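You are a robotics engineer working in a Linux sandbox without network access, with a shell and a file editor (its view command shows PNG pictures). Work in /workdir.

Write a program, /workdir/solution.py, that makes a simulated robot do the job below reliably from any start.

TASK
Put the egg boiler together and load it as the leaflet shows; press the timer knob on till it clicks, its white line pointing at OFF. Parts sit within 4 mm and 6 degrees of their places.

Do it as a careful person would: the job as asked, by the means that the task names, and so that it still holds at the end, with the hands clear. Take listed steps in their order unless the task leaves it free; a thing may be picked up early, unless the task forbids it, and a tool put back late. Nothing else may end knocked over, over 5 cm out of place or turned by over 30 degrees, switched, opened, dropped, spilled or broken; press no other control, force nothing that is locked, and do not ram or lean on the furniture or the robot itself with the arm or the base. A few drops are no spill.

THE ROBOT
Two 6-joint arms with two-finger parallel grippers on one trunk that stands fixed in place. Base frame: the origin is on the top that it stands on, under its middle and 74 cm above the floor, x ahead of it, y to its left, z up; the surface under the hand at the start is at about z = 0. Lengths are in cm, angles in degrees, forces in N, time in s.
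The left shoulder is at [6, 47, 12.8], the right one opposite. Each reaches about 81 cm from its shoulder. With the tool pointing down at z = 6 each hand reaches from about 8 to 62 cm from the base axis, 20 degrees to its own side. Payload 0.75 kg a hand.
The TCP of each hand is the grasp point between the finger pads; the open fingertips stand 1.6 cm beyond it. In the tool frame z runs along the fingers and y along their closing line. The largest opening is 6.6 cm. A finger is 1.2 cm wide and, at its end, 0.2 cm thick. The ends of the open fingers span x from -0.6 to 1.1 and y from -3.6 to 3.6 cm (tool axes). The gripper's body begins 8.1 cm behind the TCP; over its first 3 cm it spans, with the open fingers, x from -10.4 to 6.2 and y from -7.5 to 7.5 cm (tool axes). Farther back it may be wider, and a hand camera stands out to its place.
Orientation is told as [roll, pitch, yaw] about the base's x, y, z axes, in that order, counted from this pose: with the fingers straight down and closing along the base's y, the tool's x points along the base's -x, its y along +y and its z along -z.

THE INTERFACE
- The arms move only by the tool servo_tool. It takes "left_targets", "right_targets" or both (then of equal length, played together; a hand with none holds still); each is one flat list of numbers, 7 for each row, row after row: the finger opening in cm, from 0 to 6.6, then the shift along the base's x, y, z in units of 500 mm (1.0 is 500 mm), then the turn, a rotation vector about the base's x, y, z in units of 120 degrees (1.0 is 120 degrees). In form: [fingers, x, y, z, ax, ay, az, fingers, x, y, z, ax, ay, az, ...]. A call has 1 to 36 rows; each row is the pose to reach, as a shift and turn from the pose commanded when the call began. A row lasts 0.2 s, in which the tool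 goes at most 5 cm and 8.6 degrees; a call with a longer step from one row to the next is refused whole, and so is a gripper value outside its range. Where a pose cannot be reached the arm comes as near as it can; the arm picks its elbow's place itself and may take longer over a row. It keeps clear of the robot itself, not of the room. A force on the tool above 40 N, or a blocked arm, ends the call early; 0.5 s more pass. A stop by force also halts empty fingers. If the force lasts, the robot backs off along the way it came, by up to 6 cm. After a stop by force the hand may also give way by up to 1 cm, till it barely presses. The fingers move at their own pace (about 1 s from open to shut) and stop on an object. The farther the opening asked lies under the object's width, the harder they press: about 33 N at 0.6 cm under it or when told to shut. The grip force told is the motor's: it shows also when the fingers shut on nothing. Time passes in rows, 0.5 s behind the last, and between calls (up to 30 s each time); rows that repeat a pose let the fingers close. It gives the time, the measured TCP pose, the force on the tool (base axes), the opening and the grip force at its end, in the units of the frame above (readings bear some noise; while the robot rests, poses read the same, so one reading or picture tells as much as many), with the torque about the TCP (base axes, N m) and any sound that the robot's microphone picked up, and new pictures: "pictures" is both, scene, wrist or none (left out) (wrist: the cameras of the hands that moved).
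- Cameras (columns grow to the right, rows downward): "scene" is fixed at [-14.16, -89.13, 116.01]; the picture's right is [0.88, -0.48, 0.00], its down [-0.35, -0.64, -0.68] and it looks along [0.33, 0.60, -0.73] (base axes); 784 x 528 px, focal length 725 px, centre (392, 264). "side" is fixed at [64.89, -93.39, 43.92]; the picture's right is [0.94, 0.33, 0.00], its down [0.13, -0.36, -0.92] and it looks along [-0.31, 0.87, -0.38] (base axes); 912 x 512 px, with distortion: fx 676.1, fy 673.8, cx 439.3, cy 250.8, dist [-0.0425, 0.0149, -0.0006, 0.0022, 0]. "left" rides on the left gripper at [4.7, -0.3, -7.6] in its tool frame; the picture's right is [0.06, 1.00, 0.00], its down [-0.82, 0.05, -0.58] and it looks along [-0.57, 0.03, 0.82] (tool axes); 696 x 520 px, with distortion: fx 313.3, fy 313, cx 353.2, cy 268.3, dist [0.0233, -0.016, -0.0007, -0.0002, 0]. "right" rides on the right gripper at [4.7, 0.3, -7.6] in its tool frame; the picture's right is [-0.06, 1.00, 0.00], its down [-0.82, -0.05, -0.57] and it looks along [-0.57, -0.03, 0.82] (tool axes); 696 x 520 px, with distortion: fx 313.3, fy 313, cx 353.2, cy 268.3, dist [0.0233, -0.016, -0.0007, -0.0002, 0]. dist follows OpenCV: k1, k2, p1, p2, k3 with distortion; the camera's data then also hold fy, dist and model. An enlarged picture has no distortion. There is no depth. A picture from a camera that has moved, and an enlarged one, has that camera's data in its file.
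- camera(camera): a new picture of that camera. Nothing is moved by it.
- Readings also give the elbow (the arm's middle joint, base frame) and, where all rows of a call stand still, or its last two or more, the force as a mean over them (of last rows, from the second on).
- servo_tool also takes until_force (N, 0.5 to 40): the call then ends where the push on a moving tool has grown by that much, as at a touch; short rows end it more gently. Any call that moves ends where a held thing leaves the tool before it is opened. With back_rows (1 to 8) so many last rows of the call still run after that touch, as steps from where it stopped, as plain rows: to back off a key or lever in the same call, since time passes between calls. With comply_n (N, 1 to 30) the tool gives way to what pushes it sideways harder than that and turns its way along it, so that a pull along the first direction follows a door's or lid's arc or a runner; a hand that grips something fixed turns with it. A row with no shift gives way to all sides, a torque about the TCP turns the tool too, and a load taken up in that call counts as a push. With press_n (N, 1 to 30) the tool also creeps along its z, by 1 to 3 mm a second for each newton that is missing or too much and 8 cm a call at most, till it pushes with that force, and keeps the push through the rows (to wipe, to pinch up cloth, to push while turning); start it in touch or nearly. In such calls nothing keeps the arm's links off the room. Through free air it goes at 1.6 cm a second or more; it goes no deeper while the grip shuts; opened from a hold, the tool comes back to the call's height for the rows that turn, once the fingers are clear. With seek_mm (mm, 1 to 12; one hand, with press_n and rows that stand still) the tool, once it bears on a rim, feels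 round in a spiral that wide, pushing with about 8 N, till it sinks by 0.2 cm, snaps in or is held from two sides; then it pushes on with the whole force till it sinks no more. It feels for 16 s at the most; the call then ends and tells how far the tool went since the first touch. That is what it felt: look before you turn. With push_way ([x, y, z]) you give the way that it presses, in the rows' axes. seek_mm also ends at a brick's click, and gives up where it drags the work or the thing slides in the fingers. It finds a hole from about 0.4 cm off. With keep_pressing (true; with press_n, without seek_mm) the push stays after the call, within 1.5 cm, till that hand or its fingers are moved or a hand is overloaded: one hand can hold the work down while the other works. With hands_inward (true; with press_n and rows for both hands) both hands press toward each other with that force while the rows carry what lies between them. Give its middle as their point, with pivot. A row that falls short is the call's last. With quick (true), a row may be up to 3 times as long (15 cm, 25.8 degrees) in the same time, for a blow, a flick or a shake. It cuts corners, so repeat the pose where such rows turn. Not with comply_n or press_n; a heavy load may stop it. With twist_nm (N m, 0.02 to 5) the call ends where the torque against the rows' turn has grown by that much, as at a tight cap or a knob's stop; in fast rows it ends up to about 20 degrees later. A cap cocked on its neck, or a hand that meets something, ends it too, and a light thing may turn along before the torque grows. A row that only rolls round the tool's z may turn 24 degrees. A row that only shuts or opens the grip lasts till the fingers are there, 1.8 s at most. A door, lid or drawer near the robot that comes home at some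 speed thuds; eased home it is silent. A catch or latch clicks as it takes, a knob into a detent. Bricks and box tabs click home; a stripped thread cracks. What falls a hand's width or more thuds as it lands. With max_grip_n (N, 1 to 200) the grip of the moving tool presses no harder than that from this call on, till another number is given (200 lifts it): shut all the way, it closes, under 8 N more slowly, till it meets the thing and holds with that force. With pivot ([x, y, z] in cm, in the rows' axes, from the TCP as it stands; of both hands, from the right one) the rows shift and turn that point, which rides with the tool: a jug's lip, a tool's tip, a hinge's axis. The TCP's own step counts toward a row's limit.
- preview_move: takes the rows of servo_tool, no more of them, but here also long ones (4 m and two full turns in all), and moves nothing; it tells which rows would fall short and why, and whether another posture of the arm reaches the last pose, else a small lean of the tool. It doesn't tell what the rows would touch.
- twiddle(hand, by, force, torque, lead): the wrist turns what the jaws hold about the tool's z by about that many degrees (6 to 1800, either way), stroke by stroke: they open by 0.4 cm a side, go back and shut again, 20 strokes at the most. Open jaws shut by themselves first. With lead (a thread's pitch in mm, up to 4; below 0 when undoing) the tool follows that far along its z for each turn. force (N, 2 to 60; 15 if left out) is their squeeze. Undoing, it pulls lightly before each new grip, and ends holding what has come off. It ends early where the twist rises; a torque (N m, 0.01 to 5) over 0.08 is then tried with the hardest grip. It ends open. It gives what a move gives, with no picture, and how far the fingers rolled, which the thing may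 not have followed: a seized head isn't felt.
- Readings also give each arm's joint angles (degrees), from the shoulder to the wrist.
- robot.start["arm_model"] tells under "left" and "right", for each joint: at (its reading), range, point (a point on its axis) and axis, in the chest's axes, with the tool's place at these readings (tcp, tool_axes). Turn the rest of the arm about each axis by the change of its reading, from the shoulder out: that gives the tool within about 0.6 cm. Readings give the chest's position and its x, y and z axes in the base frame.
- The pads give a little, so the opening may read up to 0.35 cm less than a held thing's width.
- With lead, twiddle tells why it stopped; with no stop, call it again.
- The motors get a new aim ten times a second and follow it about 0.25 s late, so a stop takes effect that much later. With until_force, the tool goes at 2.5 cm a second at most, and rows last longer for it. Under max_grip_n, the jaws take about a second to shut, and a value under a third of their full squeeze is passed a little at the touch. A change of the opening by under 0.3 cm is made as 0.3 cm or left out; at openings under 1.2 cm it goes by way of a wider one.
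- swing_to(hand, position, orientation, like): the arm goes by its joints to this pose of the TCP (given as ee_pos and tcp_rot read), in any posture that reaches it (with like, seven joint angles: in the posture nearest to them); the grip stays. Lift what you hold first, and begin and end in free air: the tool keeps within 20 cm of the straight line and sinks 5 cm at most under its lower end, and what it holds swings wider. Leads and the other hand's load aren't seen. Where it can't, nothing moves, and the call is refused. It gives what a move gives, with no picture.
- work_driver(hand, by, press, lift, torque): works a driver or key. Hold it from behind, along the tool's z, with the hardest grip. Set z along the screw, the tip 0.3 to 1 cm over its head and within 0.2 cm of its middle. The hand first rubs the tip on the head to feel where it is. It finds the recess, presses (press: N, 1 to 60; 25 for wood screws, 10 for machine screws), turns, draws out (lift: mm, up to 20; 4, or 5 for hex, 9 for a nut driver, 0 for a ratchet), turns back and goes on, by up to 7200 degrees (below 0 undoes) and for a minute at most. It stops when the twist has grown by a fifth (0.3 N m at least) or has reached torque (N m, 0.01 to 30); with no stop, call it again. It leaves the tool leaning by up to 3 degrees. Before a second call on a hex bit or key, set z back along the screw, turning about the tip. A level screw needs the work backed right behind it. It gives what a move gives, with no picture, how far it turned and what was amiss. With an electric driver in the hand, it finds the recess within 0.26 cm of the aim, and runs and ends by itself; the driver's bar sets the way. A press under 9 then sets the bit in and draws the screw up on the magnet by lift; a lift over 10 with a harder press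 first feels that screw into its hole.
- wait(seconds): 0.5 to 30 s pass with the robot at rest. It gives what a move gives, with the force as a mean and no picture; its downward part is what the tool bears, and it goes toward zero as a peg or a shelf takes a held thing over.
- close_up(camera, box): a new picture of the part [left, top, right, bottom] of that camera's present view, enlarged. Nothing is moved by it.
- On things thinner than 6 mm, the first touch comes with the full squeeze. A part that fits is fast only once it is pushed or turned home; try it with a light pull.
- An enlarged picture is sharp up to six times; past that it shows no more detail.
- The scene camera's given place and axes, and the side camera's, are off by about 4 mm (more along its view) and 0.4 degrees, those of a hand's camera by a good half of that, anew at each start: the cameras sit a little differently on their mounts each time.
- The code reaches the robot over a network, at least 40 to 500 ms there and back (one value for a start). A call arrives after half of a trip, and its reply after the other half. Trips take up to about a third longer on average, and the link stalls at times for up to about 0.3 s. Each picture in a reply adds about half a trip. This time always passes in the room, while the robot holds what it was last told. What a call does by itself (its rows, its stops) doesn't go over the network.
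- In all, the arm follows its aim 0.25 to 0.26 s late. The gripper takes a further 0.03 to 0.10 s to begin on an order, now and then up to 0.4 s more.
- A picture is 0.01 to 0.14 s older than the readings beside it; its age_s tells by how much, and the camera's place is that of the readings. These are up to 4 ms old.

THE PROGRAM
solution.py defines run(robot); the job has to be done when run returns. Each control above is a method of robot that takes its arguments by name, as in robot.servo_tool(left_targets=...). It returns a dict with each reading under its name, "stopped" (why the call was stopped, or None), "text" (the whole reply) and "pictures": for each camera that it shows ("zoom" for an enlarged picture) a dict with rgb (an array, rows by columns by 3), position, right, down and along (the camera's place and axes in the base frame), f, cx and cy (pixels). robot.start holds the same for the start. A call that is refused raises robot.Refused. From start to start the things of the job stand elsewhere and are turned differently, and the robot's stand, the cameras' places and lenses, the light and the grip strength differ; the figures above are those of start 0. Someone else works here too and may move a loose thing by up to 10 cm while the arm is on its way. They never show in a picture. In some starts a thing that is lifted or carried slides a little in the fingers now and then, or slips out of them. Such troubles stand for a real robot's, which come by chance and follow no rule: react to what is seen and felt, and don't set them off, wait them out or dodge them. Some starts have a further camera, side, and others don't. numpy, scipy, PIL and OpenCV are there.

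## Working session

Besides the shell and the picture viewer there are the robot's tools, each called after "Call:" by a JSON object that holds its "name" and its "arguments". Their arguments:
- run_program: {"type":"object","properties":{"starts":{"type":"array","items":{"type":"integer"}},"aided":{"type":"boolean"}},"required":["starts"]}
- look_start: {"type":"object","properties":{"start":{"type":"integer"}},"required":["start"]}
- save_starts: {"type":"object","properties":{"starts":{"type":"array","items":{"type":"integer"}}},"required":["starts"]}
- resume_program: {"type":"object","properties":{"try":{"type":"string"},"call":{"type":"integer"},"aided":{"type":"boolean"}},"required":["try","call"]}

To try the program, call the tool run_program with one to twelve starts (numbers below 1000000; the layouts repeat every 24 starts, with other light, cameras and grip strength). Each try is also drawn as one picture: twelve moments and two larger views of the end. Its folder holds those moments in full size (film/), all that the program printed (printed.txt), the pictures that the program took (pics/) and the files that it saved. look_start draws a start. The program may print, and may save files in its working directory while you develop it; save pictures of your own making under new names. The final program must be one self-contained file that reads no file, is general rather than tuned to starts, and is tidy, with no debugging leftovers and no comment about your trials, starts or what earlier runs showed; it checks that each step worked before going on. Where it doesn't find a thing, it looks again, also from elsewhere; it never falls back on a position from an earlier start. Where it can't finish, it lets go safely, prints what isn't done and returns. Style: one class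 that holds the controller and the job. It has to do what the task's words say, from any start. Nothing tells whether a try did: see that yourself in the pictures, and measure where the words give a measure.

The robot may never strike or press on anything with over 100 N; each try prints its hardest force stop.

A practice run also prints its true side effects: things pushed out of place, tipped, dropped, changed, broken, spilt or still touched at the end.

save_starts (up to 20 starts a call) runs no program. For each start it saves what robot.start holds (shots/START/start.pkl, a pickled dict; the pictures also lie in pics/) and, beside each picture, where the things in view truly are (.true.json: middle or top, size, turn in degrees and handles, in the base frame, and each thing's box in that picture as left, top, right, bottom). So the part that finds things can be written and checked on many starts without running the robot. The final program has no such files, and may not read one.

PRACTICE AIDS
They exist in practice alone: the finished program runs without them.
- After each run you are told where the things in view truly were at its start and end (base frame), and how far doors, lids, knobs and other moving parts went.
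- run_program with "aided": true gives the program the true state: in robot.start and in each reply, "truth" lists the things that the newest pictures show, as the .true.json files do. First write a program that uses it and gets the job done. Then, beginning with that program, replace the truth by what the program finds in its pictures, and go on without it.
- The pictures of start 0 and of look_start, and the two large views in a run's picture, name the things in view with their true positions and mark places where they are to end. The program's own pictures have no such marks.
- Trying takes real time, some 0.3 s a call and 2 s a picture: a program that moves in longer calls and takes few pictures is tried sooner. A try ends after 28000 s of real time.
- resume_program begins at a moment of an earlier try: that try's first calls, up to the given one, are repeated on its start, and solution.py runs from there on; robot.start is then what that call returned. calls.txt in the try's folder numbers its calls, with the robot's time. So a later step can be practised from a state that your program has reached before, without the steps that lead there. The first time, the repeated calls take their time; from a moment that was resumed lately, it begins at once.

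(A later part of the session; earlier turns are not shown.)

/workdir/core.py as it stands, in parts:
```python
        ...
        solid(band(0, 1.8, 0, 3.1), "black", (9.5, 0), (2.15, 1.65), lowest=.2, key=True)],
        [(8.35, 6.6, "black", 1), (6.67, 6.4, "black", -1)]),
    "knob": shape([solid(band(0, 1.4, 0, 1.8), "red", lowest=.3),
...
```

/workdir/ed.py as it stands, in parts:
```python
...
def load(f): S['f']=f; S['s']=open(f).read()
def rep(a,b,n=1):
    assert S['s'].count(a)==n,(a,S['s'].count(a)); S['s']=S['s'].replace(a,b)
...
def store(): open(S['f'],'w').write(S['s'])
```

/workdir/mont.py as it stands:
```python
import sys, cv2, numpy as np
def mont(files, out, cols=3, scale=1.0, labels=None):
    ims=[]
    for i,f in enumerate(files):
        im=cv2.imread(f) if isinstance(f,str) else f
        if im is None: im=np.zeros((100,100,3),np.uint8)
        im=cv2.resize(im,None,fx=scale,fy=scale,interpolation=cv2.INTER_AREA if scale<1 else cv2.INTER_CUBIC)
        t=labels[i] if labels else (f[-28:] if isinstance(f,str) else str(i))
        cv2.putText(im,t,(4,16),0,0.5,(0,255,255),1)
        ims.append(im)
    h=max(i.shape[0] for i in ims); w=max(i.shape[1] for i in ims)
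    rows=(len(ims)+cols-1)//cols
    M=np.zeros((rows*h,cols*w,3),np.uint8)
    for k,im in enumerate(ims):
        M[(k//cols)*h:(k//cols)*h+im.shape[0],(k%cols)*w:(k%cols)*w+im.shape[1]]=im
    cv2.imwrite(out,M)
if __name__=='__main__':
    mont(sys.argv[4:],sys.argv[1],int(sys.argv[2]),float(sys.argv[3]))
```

```bash
cd /workdir; sed -n 820,1242p core.py
```

```text
        return gap

    def room(self, poses, opening, ignore=()):
        """The gripper's clearance at these tool poses. Only its fingertips may come near the boards."""
        cloud = gripper_cloud(opening)
        points = moved(poses, cloud)
        floor = np.interp(cloud[:, 2], (-3, 0), (2.4, BOARD - .5))
        return np.minimum(self.clearance(points, ignore), points[..., 2] - floor).min(-1)

    def held(self, hand):
        return next((name for name in self.known() if self.parent[name] == hand), None)

    def raised(self, hand, poses, lifts):
        """Joint readings for these poses when lifted, drawn in as far as the arm's reach needs."""
        poses = along(2, lifts) @ poses
        wrist = moved(poses, np.array([[0, 0, -self.links[2]]]))[:, 0] - self.shoulder[hand]
        return np.clip(self.solve(hand, rigid(-wrist * np.maximum(1 - 58 / norm(wrist), 0)[:, None]) @ poses),
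                       *self.limits.T)

    def travel(self, hand, T, pace=4):
        """Go to a pose by the joints, rising on the way as far as is needed to clear everything, also
        what may have been moved unseen."""
        ends, load, best = np.array([self.pose(hand), T]), self.held(hand), (-np.inf, None)
        other = moved(self.pose(other_of(hand)), np.array([(0, 0, -4), (-2, 0, -11), (0, 0, -20)]))
        for lifts in sorted(((a, b) for a in (0, 3, 7, 12, 20) for b in (0, 3, 7, 12, 20)), key=sum):
            waypoints = np.array([self.joints[hand], *self.raised(hand, ends, lifts)[np.array(lifts) > 0], self.solve(hand, T)])
            line = np.r_[waypoints[:1], self.paced(hand, waypoints, 1.5)]
            poses = self.chain(hand, line + self.offset[hand])[-1] @ self.local[hand]
            points, gaps = moved(poses, gripper_cloud(self.opening[hand])), self.room(poses, self.opening[hand])
            if load:
                carried = moved(poses @ self.local[load], SHAPES[kind_of(load)]["hull"])
                points, gaps = np.hstack([points, carried]), np.minimum(gaps, self.clearance(carried).min(1))
            gaps = np.minimum(gaps, norm(points[:, ::5, None] - other).min((1, 2)) - 8)
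            from_ends, lowest = poses[:, None, :3, 3] - ends[:, :3, 3], points[..., 2].min(1)
            wanted = np.minimum(2, (np.minimum(gaps[[0, -1]], 1) - .2 + .25 * norm(from_ends)).min(1))
            floor = np.minimum(11, (lowest[[0, -1]] - .5 + .5 * norm(from_ends[..., :2])).min(1))
            spare = min((gaps - wanted).min(), (lowest - floor).min() / 4)
            if spare > best[0] + .05:
                best = spare, waypoints
            if spare >= 0:
                break
        self.drive(hand, best[1], pace, 2)

    def drive(self, hand, waypoints, pace, rest=1):
        if not self.follow(hand, self.paced(hand, waypoints, pace), rest):
            raise Setback(f"the {hand} arm was stopped: {self.reading['stopped']}")

    def glide(self, hand, T, tolerance=.12, tries=5, pace=1.2):
        """Go straight to a pose, and correct what is left until the tool is within the tolerance."""
        for _ in range(tries):
            if self.miss(hand, T) > tolerance:
                self.drive(hand, self.straight(hand, self.pose(hand), T), pace)

    def miss(self, hand, T):
        """How far the fingers, or the middle of what they hold, are from where they would be at T."""
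        load = self.held(hand)
        point = self.local[load][:, 3] if load else np.array([0, 0, 1, 1])
        return norm(((self.pose(hand) - T) @ point)[:3] * (1, 1, .6))

    def fingers(self, hand, opening, force=200):
        self.opening[hand] = opening
        self.follow(hand, [self.joints[hand]], rest=2, max_grip_n=force)
        return self.reading[hand + "_gripper_width"]

    def park(self, hand):
        side = np.sign(self.shoulder[hand][1])
        T = rigid(self.shoulder[hand] + (20, -4 * side, 15)) @ about(2, -.2 * side) @ about(1, np.pi)
        if self.miss(hand, T) > 3:
            self.travel(hand, T)

    # ------------------------------------------------------------ planning

    def places(self, name):
        """The free places for the part. The one that it is at comes first, then the farthest from the
        arm, which would be hard to fill later."""
        support, places = SEATS[kind_of(name)]
        at = {n: self.pose(n)[:3, 3] for n in self.known() if kind_of(n) == kind_of(name)}
        side = np.sign(sum(point[1] for n, point in at.items() if n not in self.done))
        shoulder = self.shoulder["left" if side > 0 else "right"]
        return sorted((p for p in moved(self.pose(support), np.array(places, float))
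                       if all(norm(p - point) > 2 for n, point in at.items() if n != name)),
                      key=lambda p: (norm(p - at.get(name, 0)) > 2, -norm(p - shoulder)))

    def seats(self, name, place):
        """The poses in which the part may end at that place."""
        turns = SHAPES[kind_of(name)]["turns"] or 36
        poses = self.pose("base") @ about(2, np.arange(turns) * 2 * np.pi / turns)
        poses[:, :3, 3] = place
        return poses

    def stops(self, name):
        """Poses in which the part can be set down to be gripped anew: an egg leaning in a hole of its
        rack, the knob turned round where it stands or on the cup rack."""
        T, turns = self.pose(name), about(2, np.arange(0, 360, 20) * DEG)
        if kind_of(name) == "egg":
            leans = np.arange(25 * DEG, max(lean_of(T) - 15 * DEG, 26 * DEG), 20 * DEG)
            tilted = along(2, -.65) @ turns[:, None] @ about(1, -leans) @ along(2, .65) @ about(2, -np.arctan2(T[2, 1], T[2, 0]))
            return (rigid(self.places(name))[:, None, None] @ tilted).reshape(-1, 4, 4)
        spots = [T[:3, 3]]
        if name == "knob" and "cup rack" in self.local:
            spots += list(moved(self.pose("cup rack"), np.array([(4.3, 0, .4), (-4.3, 0, .4)])))
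        return (rigid(spots)[:, None] @ turns).reshape(-1, 4, 4)

    def grasps(self, name, T):
        """Tool poses in the frame of a part that rests at T, and how much each is disliked."""
        grip = GRIPS[kind_of(name)]
        level = np.arctan2(T[2, 1], T[2, 0]) if kind_of(name) == "egg" else 0
        leans = np.linspace(-1, 1, 25)
        swing, lean, side = (a.ravel() for a in np.meshgrid(
            level + np.arange(0, 360, 10) * DEG, leans * (1 + np.abs(leans)) / 2 * grip.lean * DEG,
            np.unique([grip.r, -grip.r])))
        poses = (about(2, swing) @ along(1, side) @ along(2, grip.z) @ about(1, np.pi - lean)
                 @ rigid((-.35, 0, grip.reach - 1.6)))
        slope = (T @ poses)[:, 2, 1]
        keep = np.abs(slope) < .2
        return poses[keep], (lean ** 2 + 15 * slope ** 2)[keep]

    def plan(self, name, T, goals, hands=HANDS, grasps=None):
        """The best (cost, hand, grasp, goal) that takes the part from T to one of the goals, or None.
        With `grasps` given, the part is in the hand already."""
        grip, best = GRIPS[kind_of(name)], (20, None)
        grasps, dislike = (grasps, np.zeros(1)) if T is None else self.grasps(name, T)

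        def crowding(pose, opening):
            key = opening, (pose * 50).round().astype(int).tobytes()
            if key not in self.gaps:
                gap = self.room(pose, grip.width, [name])
                if gap > .1:
                    gap = min(gap, self.room(pose @ along(2, [0, -2, -5]), opening, [name]).min())
                self.gaps[key] = 4 * max(1 - gap, 0) ** 2 if gap > .1 else np.inf
            return self.gaps[key]

        for hand in hands:
            places = goals[:, None] @ grasps
            cost = dislike + self.strain(hand, places) + .3 * (
                self.strain(hand, along(2, grip.above) @ places) + self.strain(hand, places @ along(2, -4)))
            if T is not None:
                picks = T @ grasps
                cost = cost + self.strain(hand, picks) + .3 * (
                    self.strain(hand, along(2, 3) @ picks) + self.strain(hand, picks @ along(2, -6)))
            for goal, grasp in zip(*np.unravel_index(np.argsort(cost, axis=None), cost.shape)):
                total = cost[goal, grasp]
                if total >= best[0]:
                    break
                if T is not None:
                    total += crowding(picks[grasp], grip.come)
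                if total < best[0]:
                    total += crowding(places[goal, grasp], grip.go)
                if total < best[0]:
                    best = total, hand, grasps[grasp], goals[goal]
        return best if best[1] else None

    def route(self, name):
        """The next move for the part: (hand, grasp, goal), with no goal where it goes straight to its seat."""
        seats, self.gaps = self.seats(name, self.places(name)[0]), {}
        direct = self.plan(name, self.pose(name), seats)
        best = (direct[0], *direct[1:3], None) if direct else (np.inf,)
        stops, weighed = self.stops(name), 0
        while best[0] > 4 and weighed < 5 and len(stops):
            first = self.plan(name, self.pose(name), stops)
            if not first:
                break
            second = self.plan(name, first[3], seats)
            stops = stops[norm((stops - first[3]).reshape(-1, 16)) > 1e-6]
            weighed += bool(second)
            if second and first[0] + second[0] + 2 < best[0]:
                best = first[0] + second[0] + 2, *first[1:]
        if len(best) == 1:
            raise Setback(f"no grasp brings the {name} to its place")
        return best[1:]

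    # ------------------------------------------------------------ the job

    def scan(self, camera):
        """Track the loose parts in a whole picture, and search it for those that are missing."""
        view = self.picture(camera)
        for name in sorted(PARTS, key=lambda n: (n not in self.local, "rack" not in n)):
            if name not in self.local:
                if name != "dish" or "base" in self.local:  # the base's bare floor looks like the dish
                    self.discover(view, name)
            elif name in self.known() and not self.parent[name] and self.shown(view, name) > .9:
                before = self.snapshot()
                seen = self.look(camera, name) if kind_of(name) == "egg" else self.track(view, name)
                if seen is False and not self.discover(view, name):
                    self.restore(before)

    def survey(self):
        """Look the table over with both hands, which also calibrates them; each time from other sides."""
        turn, self.surveys = (0, 30, -30)[self.surveys % 3], self.surveys + 1
        for hand in HANDS:
            self.park(hand)
        for hand in HANDS:
            side = np.sign(self.shoulder[hand][1])
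            for x, y, slant, swing in ((37, 0, 25, 15), (27, 22, 5, 0), (23, 38, 0, 45), (46, 36, 15, -45), (44, 16, 25, 0)):
                self.travel(hand, self.viewpoint(hand, np.array([x, y * side, 0]), 38, (slant + abs(turn) / 2) * DEG,
                                                 (swing + turn) * side * DEG))
                if y == 0 and not turn:
                    self.find_fingers(hand)
                self.scan(hand)
            self.park(hand)

    def locate(self, name):
        """Find a part anew: from above its last place and from two sides, then all over the table."""
        if name in self.known():
            near = self.middle(name)
            hand = min(HANDS, key=lambda h: norm(self.pose(h)[:3, 3] - near) + norm(self.shoulder[h] - near))
            near[2] = min(near[2], 6 * (norm(near[:2] - self.middle("base")[:2]) < 12))
            self.forget(name)
            for slant, swing in ((10, 0), (30, 45), (30, -45)):
                self.travel(hand, self.viewpoint(hand, near, 38, slant * DEG, swing * DEG))
                if self.discover(self.picture(hand), name):
                    return
        self.survey()
        if name not in self.local:
            raise Setback(f"the {name} is nowhere to be seen")

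    def watch(self, *names):
        """Track parts and what they are to rest on with both hands' cameras. Gives those that one shows."""
        support, seen = SEATS[kind_of(names[0])][0], set()
        names = list(dict.fromkeys(("base", support, *names)))
        self.unsettle(support, .01 if support == "base" else .06)
        for hand in HANDS:
            view = self.picture(hand, self.hull(*names))
            seen |= {name for name in names if view and self.track(view, name)}
        return seen

    def look_out(self, hand, name, span, slant):
        T = self.viewpoint(hand, np.mean(moved(self.pose(SEATS[kind_of(name)][0]), np.array(SEATS[kind_of(name)][1])), 0)
                           + (0, 0, 2), span, slant * DEG)
        if self.miss(hand, T) > 4:
            self.travel(hand, T)

    def approach(self, name):
        """Bring a hand before the part, planning anew until a close look bears the plan out. The other
        hand stands by to watch the boiler."""
        for _ in range(5):
            hand, grasp, stop = self.route(name)
            planned = self.pose(name)
            if planned[1, 3] * np.sign(self.shoulder[hand][1]) > -6:
                self.look_out(other_of(hand), name, 36, 55)
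            else:
                self.park(other_of(hand))
            self.travel(hand, planned @ grasp @ along(2, -6))
            self.unsettle(name, .1)
            if not self.look(hand, name):
                self.locate(name)
            elif norm(turn_of(inv(planned) @ self.pose(name))) < 8 * DEG and norm((planned - self.pose(name))[:3, 3]) < 1.5:
                return hand, grasp, stop
        raise Setback(f"the {name} is not seen from close by")

    def gripping(self, hand, name):
        return abs(self.reading[hand + "_gripper_width"] - GRIPS[kind_of(name)].width) < .6

    def pick(self, name, hand, grasp):
        """Take the part up with this grasp and learn how it lies in the fingers."""
        grip = GRIPS[kind_of(name)]
        self.opening[hand] = grip.come
        self.glide(hand, self.pose(name) @ grasp @ along(2, -2.5), .25)
        self.unsettle(name, .05)
        if not self.look(hand, name):
            raise Setback(f"the {name} is not where it was")
        self.glide(hand, self.pose(name) @ grasp)
        self.fingers(hand, 0, grip.force)
        if not self.gripping(hand, name):
            raise Setback(f"the fingers missed the {name}")
        T = self.pose(name)
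        T = self.pose(hand) @ along(1, -(inv(self.pose(hand)) @ T @ grasp)[1, 3]) @ inv(self.pose(hand)) @ T
        self.put(name, T, hand, 3 * DEG, .15, grasp[:3, 3])
        self.votes.pop(name, None)
        self.glide(hand, along(2, 3) @ self.pose(hand), 1)
        if not self.look(hand, name):
            raise Setback(f"the {name} is not seen in the fingers")

    def place(self, name, hand, stop):
        """Carry the held part to its seat, or to a stop on the way there, and let go of it."""
        grip, support = GRIPS[kind_of(name)], SEATS[kind_of(name)][0]
        goals, self.gaps = self.seats(name, self.places(name)[0]) if stop is None else stop[None], {}
        plan = self.plan(name, None, goals, [hand], inv(self.local[name])[None])
        if not plan:
            raise Setback(f"the {name} cannot be brought to its place")
        seat = inv(self.pose(support)) @ plan[3]

        def aim(height):
            return along(2, height) @ self.pose(support) @ seat @ inv(self.local[name])

        def check():
            self.unsettle(name, .05)
            seen = self.watch(name)
            if name not in seen or not self.gripping(hand, name):
                raise Setback(f"the {name} is not seen in the fingers")
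            return seen

        self.travel(hand, aim(grip.above), 3)
        if not check() & {"base", support}:
            self.doubted = "base"
            raise Setback("the boiler is not where it was")
        for _ in range(4):
            self.glide(hand, aim(grip.enters + 1), .3, 1, .6)
            check()
            self.glide(hand, aim(grip.enters), .1, 5, .6)
            self.glide(hand, aim(.1), 0, 1, .6)
            check()
            if (self.hull(name) - moved(self.pose(support) @ seat, SHAPES[kind_of(name)]["hull"]))[:, 2].max() < .55:
                break
        else:
            raise Setback(f"the {name} does not go in")
        self.glide(hand, aim(0), .07 if kind_of(name) == "egg" else .12, 4, .6)
        self.put(name, self.pose(support) @ seat, support, 2 * DEG, (.2, .2, .1))
        if kind_of(name) == "egg":
            self.put(name, self.pose(name), support, (.1, .1, .01), .06, (0, 0, -.65))
            self.votes[name] = 6. * (AXES @ self.pose(name)[:3, 2] < .9)
        self.let_go(hand, grip.go)

    def let_go(self, hand, opening):
        self.fingers(hand, max(opening, self.opening[hand]))
        self.glide(hand, self.pose(hand) @ along(2, -4), 1, 2)
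        self.opening[hand] = 6.6

    def put_back(self, name, hand, source, grasp):
        """After a setback, set down what is still held where it came from, and draw the hand back."""
        if self.held(hand) and self.gripping(hand, name):
            self.glide(hand, along(2, 2) @ self.pose(hand), 1, 1)
            self.travel(hand, along(2, 3) @ source @ grasp, 3)
            self.glide(hand, along(2, .2) @ source @ grasp, .2, 2, .6)
            self.put_loose(name, source)
        elif self.held(hand):
            self.put_loose(name, self.pose(name))
        self.let_go(hand, GRIPS[kind_of(name)].come)

    def move(self, name):
        """Bring the part to its place, or a step nearer to it, and see where it has come to rest."""
        hand, grasp, stop = self.approach(name)
        source = self.pose(name)
        self.begun.add(name)
        try:
            self.pick(name, hand, grasp)
            self.place(name, hand, stop)
        except Setback as setback:
            print(f"Trying again: {setback}.")
            self.put_back(name, hand, source, grasp)
            if self.doubted:
                self.doubted = self.locate("base")
            self.locate(name)
        self.review(name, hand)

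    def review(self, name, hand):
        """Look at the parts of this kind on the boiler, from further sides if one of them doesn't show."""
        names = [n for n in self.known() if kind_of(n) == kind_of(name) and self.parent[n]]
        for other in names:
            if other != name:
                self.loosen(other, (.03, .03, 0), .01, (0, 0, -.65))
        for span, slant in ((28, 30), (34, 55), (32, 5)):
            if names:
                self.look_out(hand, name, span, slant)
                seen = self.watch(*names)
                names = [n for n in names if n not in seen]
        for other in names:
            self.locate(other)

    def misfit(self, name):
        """How far the part is from its place, where 1 is the 4 mm or 6 degrees that are allowed."""
        if name not in self.known() or not self.parent[name]:
            return np.inf
        T, seats = self.pose(name), self.seats(name, self.places(name)[0])
        turn = norm(turn_of(inv(T) @ seats)).min() if SHAPES[kind_of(name)]["turns"] else lean_of(inv(seats[0]) @ T)
        middle = moved(seats[0], SHAPES[kind_of(name)]["middle"][None])[0]
        return max(norm(self.middle(name) - middle) / .4, turn / (6 * DEG))

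    def press_knob(self):
        """Press on the knob's top with the fingertips, harder each time, till it clicks."""
        hand, grasp, _ = self.approach("knob")
        self.fingers(hand, 1.2)
        T = self.pose("knob") @ grasp
        T[:3, 3] = moved(self.pose("knob"), np.array([[0, 0, 2.8]]))[0] - T[:3, :3] @ (.4, 0, 1.6)
        self.glide(hand, T)
        for force in (10, 17, 24, 30, 30):
            if not self.clicked:
                self.follow(hand, [self.joints[hand]] * 12, press_n=force, push_way=[0, 0, -1])
        self.glide(hand, along(2, 3) @ T, 1)
        self.opening[hand] = 6.6
        self.unsettle("knob", .1)
        self.review("knob", hand)

    def install(self, kind):
        """Seat all the parts of one kind. The margin asked for shrinks with each further try. Eggs that
        lie come first, while there is room to raise them."""
        names = [name for name in PARTS if kind_of(name) == kind]
        tries = dict.fromkeys(names, 0)
        while True:
            self.done -= set(names)
            self.done |= {n for n in names if self.misfit(n) < min(.4 + .15 * tries[n], .9)}
            left = [n for n in names if n not in self.done]
            if not left and (kind != "knob" or self.clicked):
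                return
            name = max(left or names, key=lambda n: 50 * (lean_of(self.pose(n)) > .3) - norm(self.middle(n) - self.middle("base"))
                       if n in self.known() else 99)
            tries[name] += 1
            if tries[name] > 8:
                self.done.discard(name)
                raise Setback(f"the {name} could not be seated")
            try:
                if name not in self.known():
                    self.locate(name)
                self.move(name) if left else self.press_knob()
            except Setback as setback:
                print(f"Trying again: {setback}.")

    def assemble(self):
        for kind in SEATS:
            if not any(kind_of(name) == kind for name in self.done):
                self.install(kind)
        for hand in HANDS:
            self.park(hand)

    def run(self):
        self.survey()
        if "base" not in self.local:
            self.locate("base")
        self.assemble()


def run(robot):
    EggBoilerJob(robot).run()
```

```bash
cd /workdir; cat dev.py; cat solution.py; cat replay.py; cat ed.py
```

```text
import sys, os, pickle, time, traceback
sys.path.insert(0,'/workdir')
from core import *
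import core
np.set_printoptions(suppress=True,precision=2,linewidth=170)
NAMES={'egg boiler base':'base','water dish':'dish','red egg rack':'egg rack','white cup rack':'cup rack','poaching cup':'cup','timer knob':'knob','steam ring':'ring','boiler lid':'lid','white egg':'egg'}
def truth_mid(t):
    return np.array(t['centre'],float)
class Rec:
    """records replies (pictures by index) so that a run can be replayed offline"""
    def __init__(s,robot): s._r=robot; s.start=robot.start; s.Refused=robot.Refused; s.calls=[]; s.nz=0; s.truth=robot.start.get('truth'); s.t={}; s.alltruth={}
    def __getattr__(s,k):
        f=getattr(s._r,k)
        def g(**kw):
            t=time.time(); r=f(**kw); s.t[k]=s.t.get(k,0)+time.time()-t
            d={a:b for a,b in r.items() if a!='pictures'}; d['pictures']={a:{x:y for x,y in p.items() if x!='rgb'} for a,p in r.get('pictures',{}).items()}
            if 'zoom' in d['pictures']: d['nz']=s.nz; s.nz+=1
            if r.get('truth'): s.truth=r['truth']; s.alltruth.update({(t['name'],tuple(np.round(t['centre']))):t for t in s.truth})
            s.calls.append((k,kw,d)); return r
        return g
class Dev(EggBoilerJob):
    depth=0; fits=None; keep=True
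    def __init__(s,robot):
        s.fits=[]; super().__init__(robot)
    def log(s,*a): print('[%d z%d]'%(len(s.robot.calls)+getattr(s.robot,'base',0),s.robot.nz-1),*a)
    def state(s): return dict(more=dict(begun=set(s.begun),done=set(s.done)),snap=s.snapshot(),joints=dict(s.joints),reading={k:v for k,v in s.reading.items() if k not in('pictures','text','arm_model')})
    def err(s,name):
        if not s.robot.truth or name not in s.local or name in HANDS: return ''
        m=s.middle(name); c=[t for t in s.robot.truth if NAMES.get(t['name'])==kind_of(name)]
        if not c: return 'no truth'
        t=min(c,key=lambda t:norm(truth_mid(t)-m)); T=s.pose(name); tilt=np.degrees(np.arccos(np.clip(T[2,2],-1,1)))
        if name=='cup rack': m=moved(T,np.array([[0,0,2.3]]))[0]
        if name=='knob': m=moved(T,np.array([[0,0,.9]]))[0]
        if name=='base': m=moved(T,np.array([[2.5,0,3.9]]))[0]
        if kind_of(name)=='cup': m=moved(T,np.array([[0,0,1.4]]))[0]
        o='err %s tilt %.1f/%s'%(m-truth_mid(t),tilt,t['tilt']); n=SHAPES[kind_of(name)]['turns']
        if n: p=360/n; o+=' yaw %.1f'%((np.degrees(np.arctan2(T[1,0],T[0,0]))-(t['yaw']-90)+p/2)%p-p/2)
        return o
    def picture(s,*a,**k):
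        v=super().picture(*a,**k)
        if v: v['nz']=s.robot.nz-1
        return v
    def fit(s,view,name,*a,**k):
        r=super().fit(view,name,*a,**k); s.sup=r; s.sups=getattr(s,"sups",[])+[None if r is None else round(float(r),2)]
        return r
    def rec(s,op,view,name,pre,res,**k):
        if s.keep:
            pre['snap']=pre['snap'][:3]+({k:v.astype(np.float32) for k,v in pre['snap'][3].items()},pre['snap'][4])
            s.fits.append(dict(op=op,view={a:b for a,b in view.items() if a not in('image',)},name=name,pre=pre,post=s.snapshot()[:3],res=res,sups=s.sups,truth=s.robot.truth,**k))
    def track(s,view,name):
        pre=s.state(); s.sups=[]; r=super().track(view,name)
        if r is not None: s.log('track',view['frame'][:5]+str(view['nz']),name,r,s.sups,s.err(name)); s.rec('track',view,name,pre,r)
        return r
    def find(s,view,name,*a,**k):
        pre=s.state(); s.sups=[]; r=super().find(view,name,*a,**k)
        if r or s.sups and max(x or 0 for x in s.sups)>.3: s.log('find',view['frame'][:5]+str(view['nz']),name,r,s.sups,s.err(name))
        s.rec('find',view,name,pre,r,args=a)
        return r
    def find_fingers(s,hand):
        T=s.local[hand+' camera']; r=super().find_fingers(hand); D=s.local[hand+' camera']
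        s.log('fingers',hand,r,round(s.sup,2),D[:3,3]-T[:3,3],np.degrees(turn_of(D@inv(T)))); return r
    def rel(s,name,ref='base'):
        D=inv(s.pose(ref))@s.pose(name); return '%s in %s %s turn %s'%(name,ref,D[:3,3],np.degrees(turn_of(D)) if SHAPES[kind_of(name)]['turns'] else D[:2,2]*57.3)
    def follow(s,hand,path,*a,**k):
        r=super().follow(hand,path,*a,**k); extra=[l for l in s.reading['text'].split('\n') if l and not l.startswith(('left_','right_','chest','clock','truth','left j','right j'))]
        if not r or extra: s.log('FOLLOW',r,extra)
        return r
    def glide(s,hand,T,*a,**k):
        s.misses=[]; r=super().glide(hand,T,*a,**k); D=T@inv(s.pose(hand))
        s.log('glide',a,np.array([m for m,p in zip(s.misses,[None]+s.misses) if m!=p]),'left',(T-s.pose(hand))[:3,3],np.degrees(turn_of(D)),'F',s.reading[hand+'_force']); return r
    def miss(s,hand,T):
        r=super().miss(hand,T); s.misses=getattr(s,'misses',[])+[r]; return r
    def travel(s,hand,T,*a,**k):
        t=s.reading['clock']; t0=time.process_time(); r=super().travel(hand,T,*a,**k); s.log('travel',hand,T[:3,3],'q',np.degrees(s.joints[hand]).round(),'miss',(T-s.pose(hand))[:3,3],'%.1fs cpu %.1f'%(s.reading['clock']-t,time.process_time()-t0)); return r
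    def fingers(s,hand,*a,**k):
        r=super().fingers(hand,*a,**k); s.log('fingers',a,r,s.reading[hand+'_finger_force']); return r
    def route(s,name):
        r=super().route(name); A=s.pose(name)@r[1]; s.grasp=r[1]; s.log('ROUTE',name,r[0],'z',A[:3,2],'y',A[:3,1],'stop' if r[2] is not None else '',s.middle(name)); return r
    def look(s,camera,*names,**k):
        r=super().look(camera,*names,**k); n=names[-1]
        if n in s.local and s.parent[n] in HANDS:
            D=s.local[n]@s.grasp; s.log('  in hand: shift',D[:3,3],'turn',np.degrees(turn_of(D)),'|',s.rel(n))
        elif n in s.local and s.parent[n]: s.log('  placed:',s.rel(n))
        return r
    def survey(s):
        super().survey()
        for n in PARTS:
            if n not in s.local: s.log('MISSING',n)
    def watch(s,*names):
        r=super().watch(*names)
        for n in names:
            if s.parent[n] in HANDS:
                D=s.local[n]@s.grasp; s.log('  in hand: shift',D[:3,3],'turn',np.degrees(turn_of(D)),'|',s.rel(n),s.true(n))
            else: s.log('  placed:',s.rel(n),'misfit %.2f'%s.misfit(n),s.true(n))
        return r
    def true(s,n):
        t=s.robot.truth
        if not t: return ''
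        s.base_t=next((x for x in t if x['name']=='egg boiler base'),getattr(s,'base_t',None)); c=[x for x in t if NAMES.get(x['name'])==kind_of(n)]
        if not c or not s.base_t: return ''
        x=min(c,key=lambda x:norm(truth_mid(x)-s.middle(n))); B=rigid(s.base_t['centre'])@about(2,(s.base_t['yaw']-90)*DEG)@rigid((-2.5,0,-3.9))
        return 'TRUE %s tilt %s yaw %s'%(moved(inv(B),truth_mid(x)[None])[0],x['tilt'],(x['yaw']-s.base_t['yaw']+180)%360-180)
    def locate(s,name): s.log('LOCATE',name); return super().locate(name)
    def move(s,name): s.log('MOVE',name); return super().move(name)
    def install(s,name):
        d={k:v for k,v in s.__dict__.items() if k not in('robot','fits')}; d['reading']={k:v for k,v in s.reading.items() if k!='pictures'}
        n=len(s.robot.calls)+s.robot.base
        if CK: pickle.dump(d,open('ck_%d.pkl'%n,'wb'))
        s.log('INSTALL',name,'call',n,'clock',s.reading['clock']); r=super().install(name)
        for m in s.known():
            if kind_of(m)==name: s.log('DONE',s.rel(m),'misfit %.2f'%s.misfit(m),s.true(m))
CK=True
def go(robot,cls=Dev,main=None,resume=None):
    rec=Rec(robot); t=time.time(); rec.base=0
    if resume:
        import glob
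        d=glob.glob('/workdir/runs/%03d_*'%resume[0])[0]; job=cls.__new__(cls); job.__dict__.update(pickle.load(open(d+'/ck_%d.pkl'%resume[1],'rb'))); job.robot=rec; job.fits=[]; rec.base=resume[1]
        rec.start=pickle.load(open(d+'/rec.pkl','rb'))['start']; job.note(robot.start) if 'left_ee_pos' in robot.start else 0
        main=main or cls.assemble
    else: job=cls(rec)
    try: (main or cls.run)(job)
    except Exception: traceback.print_exc(file=sys.stdout)
    print('offsets',{h:np.degrees(job.offset[h]) for h in HANDS})
    st=rec.start
    pickle.dump(dict(start=st,calls=rec.calls,fits=job.fits,end=job.state()),open('rec.pkl','wb'))
    print('real %.0f s'%(time.time()-t),{k:round(v) for k,v in rec.t.items()})
    print(' '*2000)
import sys; sys.path.insert(0,'/workdir')
import dev
def run(robot): dev.go(robot)
# replay.py op kind run[:start].. : redo recorded track/find ops with the present code; old -> new support and error
from rep import *
import re,io,contextlib
op,kind=sys.argv[1:3]; V='-v' in sys.argv; rows=[]
for r in [a for a in sys.argv[3:] if a!='-v']:
  p=r.split(':')
  for d in sorted(glob.glob('runs/%03d_start%s'%(int(p[0]),p[1] if len(p)>1 else '*'))):
    R=Run(d); out=[]
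    for f in R.fits:
        n=f['name']
        if kind_of(n)!=kind or f['op']!=op or len(f['pre']['snap'])<5: continue
        if len(p)>2 and not int(p[2])<=f['view']['nz']<=int(p[3]): continue
        j=R.set(f); j.sups=[]; v=R.view(f); a=f.get('args',())
        if a: a=([np.r_[s,0][:3] for s in a[0]],)
        res=getattr(EggBoilerJob,op)(j,v,n,*a)
        old=[x for x in f['sups'] if x is not None] or [0]; new=[x for x in j.sups if x is not None] or [0]
        pick=max if op=='find' else (lambda s:s[-1] )
        out.append('%s%d%s>%s%d%s'%('' if f['res'] else '!',100*pick(old),'c' if a else '','' if res else '!',100*pick(new),'' if res else '@%d'%v['nz']))
        if V: print(v['nz'],v['frame'][:5],out[-1],j.sups,j.err(n),j.rel(n) if n in j.local and j.parent[n] and 'base' in j.local else '')
    print(d[5:],' '.join(out),flush=True)
"""tiny edit helpers: from ed import *; load('core.py'); rep(a,b); swap(start,end,new); store()"""
S={}
def load(f): S['f']=f; S['s']=open(f).read()
def rep(a,b,n=1):
    assert S['s'].count(a)==n,(a,S['s'].count(a)); S['s']=S['s'].replace(a,b)
def swap(start,end,new):
    s=S['s']; assert s.count(start)==1,(start,s.count(start)); i=s.index(start); k=s.index(end,i); S['s']=s[:i]+new+s[k:]
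def store(): open(S['f'],'w').write(S['s'])
```

```bash
cd /workdir; cat rep.py ov.py; ls runs; OMP_NUM_THREADS=1 python3 replay.py find base 14:14:0:30 14:0 14:17 -v 2>&1 | tail -50
```

```text
"""offline replay / overlay helpers"""
import sys, glob, pickle, json, os
sys.path.insert(0,'/workdir')
from core import *
import dev, core
from PIL import Image
from mont import mont
class Fake:
    class Refused(Exception): pass
    def __init__(s,start): s.start=start; s.calls=[]; s.nz=0; s.truth=start.get('truth')
def rundir(r):
    return r if os.path.isdir(str(r)) else glob.glob('/workdir/runs/%03d_*'%int(r))[0]
class Run:
    def __init__(s,r,cls=None):
        s.dir=rundir(r); s.d=pickle.load(open(s.dir+'/rec.pkl','rb')); s.fits=s.d['fits']; s.calls=s.d['calls']
        s.zooms=sorted(glob.glob(s.dir+'/pics/*zoom.png'),key=lambda p:int(os.path.basename(p).split('_')[0]))
        s.job=(cls or dev.Dev)(Fake(s.d['start'])); s.job.keep=False
    def rgb(s,nz): return np.array(Image.open(s.zooms[nz]).convert('RGB'))
    def view(s,f):
        v=dict(f['view']); v['image']=cv2.GaussianBlur(s.rgb(v['nz']).astype(np.float32),(0,0),1); return v
    def set(s,f,post=False,keep=False):
        j=s.job; p=f['pre'] if 'pre' in f else f
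        if not keep: j.restore(p['snap'])
        j.joints=dict(p['joints']); j.reading=p['reading']; j.robot.truth=f.get('truth'); j.robot.nz=f['view']['nz']+1 if 'view' in f else 0
        for k,v in p.get('more',{}).items(): setattr(j,k,v)
        if post: j.parent,j.local,j.offset=(dict(x) for x in f['post'])
        return j
    def sel(s,nz=None,name=None,op=None):
        return [f for f in s.fits if (nz is None or f['view']['nz']==nz) and (name is None or f['name']==name) and (op is None or f['op']==op)]
def draw(job,view,rgb,names=None,k=2,edges=None,grip=False):
    im=cv2.resize(rgb,None,fx=k,fy=k,interpolation=cv2.INTER_CUBIC)
    def dots(px,c):
        for p in px: cv2.circle(im,tuple(((p+.5)*k*16-8).astype(int)),14,c,-1,cv2.LINE_AA,4)
    for n in (job.known() if names is None else names):
        if n not in job.local: continue
        e=job.outline(view,n,job.pose(n))
        if e.shape[1]: dots(job.project(view,moved(job.pose(n),e[0]))[0],(0,255,255) if n!='base' else (255,0,255))
    for pts in edges or []: dots(job.project(view,pts)[0],(255,255,0))
    if grip:
        h=view['frame'].split()[0]
        for b in gripper_blocks(job.reading[h+'_gripper_width'])[:4]:
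            px=job.project(view,moved(job.pose(h),b))[0]; H=px[ConvexHull(px).vertices]
            cv2.polylines(im,[((H+.5)*k).astype(np.int32)],True,(255,128,0),1)
    return im
def save(ims,cols=2,out='/workdir/view/a.png',labels=None,width=1600):
    h=max(i.shape[0] for i in ims); w=max(i.shape[1] for i in ims); rows=-(-len(ims)//cols)
    M=np.zeros((rows*h,cols*w,3),np.uint8)
    for i,im in enumerate(ims):
        M[i//cols*h:i//cols*h+im.shape[0],i%cols*w:i%cols*w+im.shape[1]]=im
    s=min(1,width/M.shape[1]); M=cv2.resize(M,None,fx=s,fy=s,interpolation=cv2.INTER_AREA)
    for i,l in enumerate(labels or []): cv2.putText(M,str(l),(int(i%cols*w*s)+4,int(i//cols*h*s)+16),0,.55,(255,255,0),1,cv2.LINE_AA)
    Image.fromarray(M).save(out)
if __name__=='__main__':
    # rep.py RUN cols nz nz ... : overlays of the state after the last fit on each zoom
    R=Run(sys.argv[1]); ims=[]; L=[]
    for nz in sys.argv[3:]:
        pre=nz.endswith('p'); nz=int(nz.rstrip('p')); fs=R.sel(nz)
        if not fs: ims.append(cv2.resize(R.rgb(nz),None,fx=2,fy=2)); L.append('z%d'%nz); continue
        f=fs[0 if pre else -1]; j=R.set(f,post=not pre); ims.append(draw(j,R.view(f),R.rgb(nz))); L.append('z%d %s %s'%(nz,f['view']['frame'][:5],[(g['name'],g['res']) for g in fs][:4]))
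    save(ims,int(sys.argv[2]),labels=L)
if os.path.exists('/workdir/view/a.png'): os.remove('/workdir/view/a.png')
def diag(d,nz,name,S=600):
    """refit with the present code; red = no edge, yellow = offset to the found edge"""
    R=Run(d); f=R.sel(nz,name)[0]; j=R.set(f); v=R.view(f); j.enough=lambda n:-1; j.shown=lambda *a:1; j.sups=[]
    getattr(EggBoilerJob,f['op'])(j,v,name,*f.get('args',())); T=j.pose(name); print(nz,name,j.sups,j.err(name))
    e=j.outline(v,name,T); px,out,_=j.trace(v,T,e); tg,st=j.edges(v,px,out,e,6); im=cv2.resize(R.rgb(nz),None,fx=3,fy=3,interpolation=cv2.INTER_CUBIC)
    r=int((px.max(0)-px.min(0)).max()*1.7); w=max(2,r//150)
    for p,t,s in zip(px,tg,st):
        cv2.circle(im,tuple(((p+.5)*3).astype(int)),w,(255,0,0) if s<.4 else (0,255,255),-1)
        if s>=.4: cv2.line(im,tuple(((p+.5)*3).astype(int)),tuple(((t+.5)*3).astype(int)),(255,255,0),w)
    c=((px.max(0)+px.min(0))*1.5).astype(int); im=im[max(c[1]-r,0):c[1]+r,max(c[0]-r,0):c[0]+r]; k=S/max(im.shape[:2])
    return cv2.resize(im,None,fx=k,fy=k,interpolation=cv2.INTER_AREA if k<1 else cv2.INTER_CUBIC)
# ov.py cols run:start:nz[:name] ... overlays after the (last or named) fit; failed finds are replayed to show their best guess
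from rep import *
ims=[];L=[];RS={}
for a in sys.argv[2:]:
    p=a.split(':'); d='runs/%03d_start%s'%(int(p[0]),p[1]); R=RS.setdefault(d,None) or Run(d); RS[d]=R
    raw=p[2].endswith('r'); pre=p[2].endswith('p'); nz=int(p[2].rstrip('pr')); fs=R.sel(nz,p[3] if len(p)>3 else None)
    if raw or not fs: ims.append(cv2.resize(R.rgb(nz),None,fx=2,fy=2,interpolation=cv2.INTER_CUBIC)); L.append(a); continue
    f=fs[0 if pre else -1]; j=R.set(f,post=not pre); v=R.view(f)
    if f['op']=='find' and not f['res'] and not pre:
        j=R.set(f); j.enough=lambda n:-1; j.shown=lambda *a:1; EggBoilerJob.find(j,v,f['name'],*f['args']); del j.enough,j.shown
    ims.append(draw(j,v,R.rgb(nz),[p[3]] if len(p)>3 else None)); L.append('%s %s %s %s'%(a,f['view']['frame'][:5],f['res'],f['sups'][:4]))
save(ims,int(sys.argv[1]),labels=L,width=1800)
003_start1
004_start0
005_start14
006_start0
007_start0
008_start12
009_start12
010_start12
011_start0
011_start1
011_start17
011_start19
011_start23
011_start5
012_start12
013_start12
014_start0
014_start12
014_start14
014_start17
1 left  !27>!42@1 [0.42, 0.2, 0.13, 0.13]  
6 left  90>88 [0.88, 0.15, 0.09, 0.17] err [ 6.51  1.09 -0.  ] tilt 0.0/0 yaw -164.8 
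8 left  63c>85 [0.85, 0.59] err [ 5.33 -1.96 -0.01] tilt 0.1/0 yaw 116.7 
014_start14 !27>!42@1 90>88 63c>85
1 left  89>89 [0.89, 0.2, 0.16, 0.15] err [ 4.97 -0.31 -0.  ] tilt 0.0/0 yaw 179.9 
2 left  !28c>89 [0.89, 0.88] err [-0.26 -0.32 -0.  ] tilt 0.0/0 yaw -1.4 
7 left  !31>91 [0.91, 0.09, 0.21, 0.17] err [ 5.84 -0.86  0.01] tilt 0.0/0 yaw 171.5 
13 left  !12>!12@13 [0.08, 0.12, 0.12, 0.1]  
19 left  !15>!21@19 [0.13, 0.07, 0.15, 0.21]  
22 left  !25>!24@22 [0.24, 0.17, 0.16, 0.13]  
24 right !20>!14@24 [0.14, 0.14, 0.13, 0.1]  
25 right !27>83 [0.83, 0.11, 0.12, 0.18] err [ 5.05  0.11 -0.  ] tilt 0.0/0 yaw -170.6 
27 right !22>!28@27 [0.09, 0.28, 0.14]  
28 right !23>!19@28 [0.19, 0.15, 0.18, 0.15]  
29 right !20>!19@29 [0.19, 0.13, 0.1, 0.09]  
30 left  !25>!21@30 [0.14, 0.21, 0.13, 0.16]  
31 left  !22>!23@31 [0.23, 0.09, 0.11, 0.13]  
35 left  !11>!11@35 [0.1, 0.06, 0.11, 0.07]  
39 left  !18>!16@39 [0.16]  
41 left  !18>!18@41 [0.16, 0.17, 0.18, 0.14]  
42 right !22>!23@42 [0.16, 0.2, 0.23, 0.15]  
43 right !27>!28@43 [0.19, 0.29, 0.19, 0.14]  
44 right !14>!16@44 [0.1, 0.11, 0.16, 0.14]  
45 right !13>!14@45 [0.14, 0.11, 0.04]  
46 right !15>!14@46 [0.14, 0.08, 0.12, 0.08]  
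014_start0 89>89 !28c>89 !31>91 !12>!12@13 !15>!21@19 !25>!24@22 !20>!14@24 !27>83 !22>!28@27 !23>!19@28 !20>!19@29 !25>!21@30 !22>!23@31 !11>!11@35 !18>!16@39 !18>!18@41 !22>!23@42 !27>!28@43 !14>!16@44 !13>!14@45 !15>!14@46
1 left  !42>90 [0.9, 0.17, 0.14, 0.25] err [-0.96 -0.12 -0.  ] tilt 0.0/0 yaw 7.9 
6 left  !19>!16@6 [0.16, 0.15, 0.06, 0.16]  
12 left  !24>!25@12 [0.25, 0.11, 0.1, 0.12]  
17 left  !17>!15@17 [0.13, 0.12, 0.11, 0.15]  
21 left  !32>!27@21 [0.27, 0.17, 0.17, 0.08]  
23 right !21>!21@23 [0.15, 0.21, 0.08, 0.14]  
24 right !17>!17@24 [0.17, 0.15, 0.15, 0.13]  
26 right !22>!21@26 [0.18, 0.21, 0.19, 0.13]  
27 right !21>!18@27 [0.16, 0.11, 0.16, 0.18]  
28 right !34>!34@28 [0.34, 0.14, 0.06, 0.14]  
29 left  !21>!16@29 [0.16, 0.1, 0.07, 0.06]  
30 left  !27>!27@30 [0.27, 0.07, 0.06, 0.18]  
34 left  !10>!9@34 [0.06, 0.07, 0.07, 0.09]  
39 left  !31>!32@39 [0.32, 0.12]  
41 left  !17>!16@41 [0.14, 0.14, 0.16, 0.12]  
42 right !23>!21@42 [0.21, 0.21, 0.16, 0.1]  
43 right !42>!26@43 [0.2, 0.26, 0.1, 0.2]  
44 right !19>!20@44 [0.2, 0.11, 0.14, 0.16]  
45 right !0>!0@45 []  
46 right !19>!17@46 [0.14, 0.17, 0.06, 0.09]  
014_start17 !42>90 !19>!16@6 !24>!25@12 !17>!15@17 !32>!27@21 !21>!21@23 !17>!17@24 !22>!21@26 !21>!18@27 !34>!34@28 !21>!16@29 !27>!27@30 !10>!9@34 !31>!32@39 !17>!16@41 !23>!21@42 !42>!26@43 !19>!20@44 !0>!0@45 !19>!17@46
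```

View /workdir/start0/pics/000_scene.png

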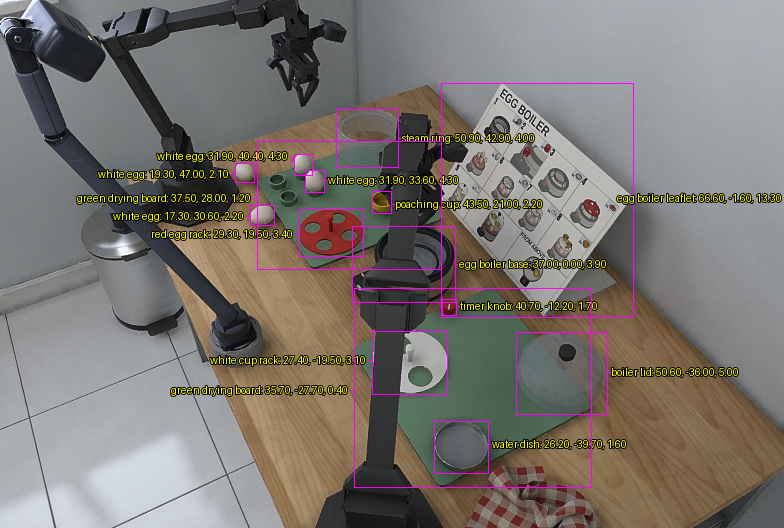

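```bash
cd /workdir; OMP_NUM_THREADS=1 python3 ov.py 2 14:14:1:base 14:14:1r
```

```text
(no output)
```

View /workdir/view/a.png

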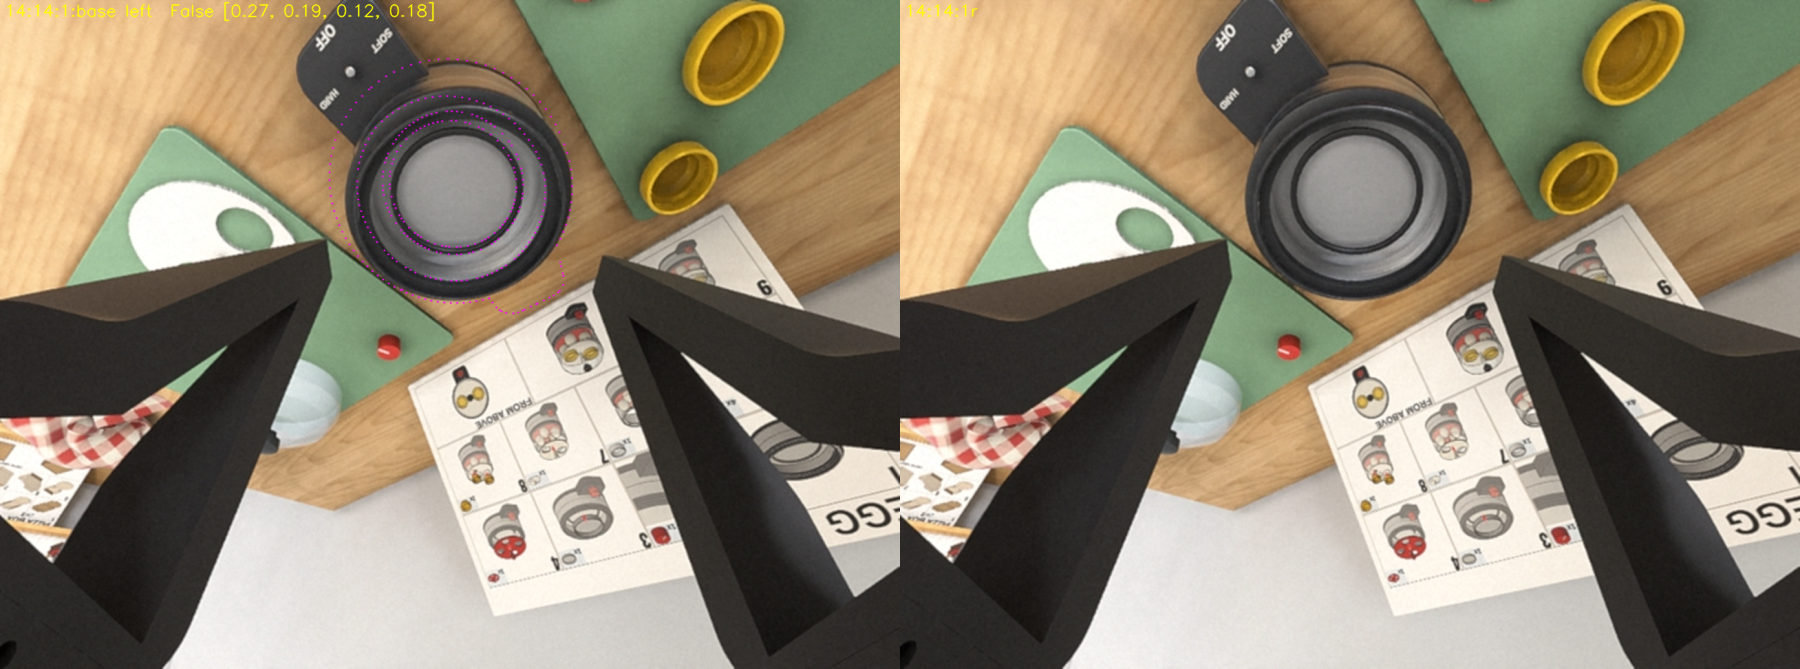

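```bash
cd /workdir; cat > /tmp/e.py <<'E'
from ed import *
load('core.py')
rep('''[(8.35, 6.6, "black", 1), (6.67, 6.4, "black", -1)]),''','''[(8.35, 6.6, "black", 1), (6.67, 6.4, "black", -1), (4.78, 3.4, "black", -1)]),''')
store()
E
PYTHONPATH=. python3 /tmp/e.py; OMP_NUM_THREADS=1 python3 replay.py find base 14:14:0:30 14:0:0:30 14:17:0:30 14:12:0:30 11 2>&1 | tail -50
```

```text
014_start14 !27>48 90>88 63c>85
014_start0 89>89 !28c>89 !31>90 !12>!11@13 !15>!17@19 !25>!24@22 !20>!18@24 !27>84 !22>!9@27 !23>!15@28 !20>!22@29 !25>!22@30
014_start17 !42>90 !19>!19@6 !24>!24@12 !17>!16@17 !32>!37@21 !21>!23@23 !17>!19@24 !22>!14@26 !21>!17@27 !34>!35@28 !21>76 !27>!21@30
014_start12 85>86 84c>86
011_start0 91>92 88c>!82@3
011_start1 90>89 88c>!86@3
011_start17 !62>!87@1 !12>!9@9 !19>!18@15 !90>!90@19 90>90 85c>85
011_start19 88>87 81c>!62@3
011_start23 !89>91 !11>!13@10 !19>!19@13 !19>!18@15 !19>!19@16 !18>73 !39>!39@21 !19>!17@23 !76>!20@24 !22>!20@25
011_start5 88>86 85c>!80@3
```

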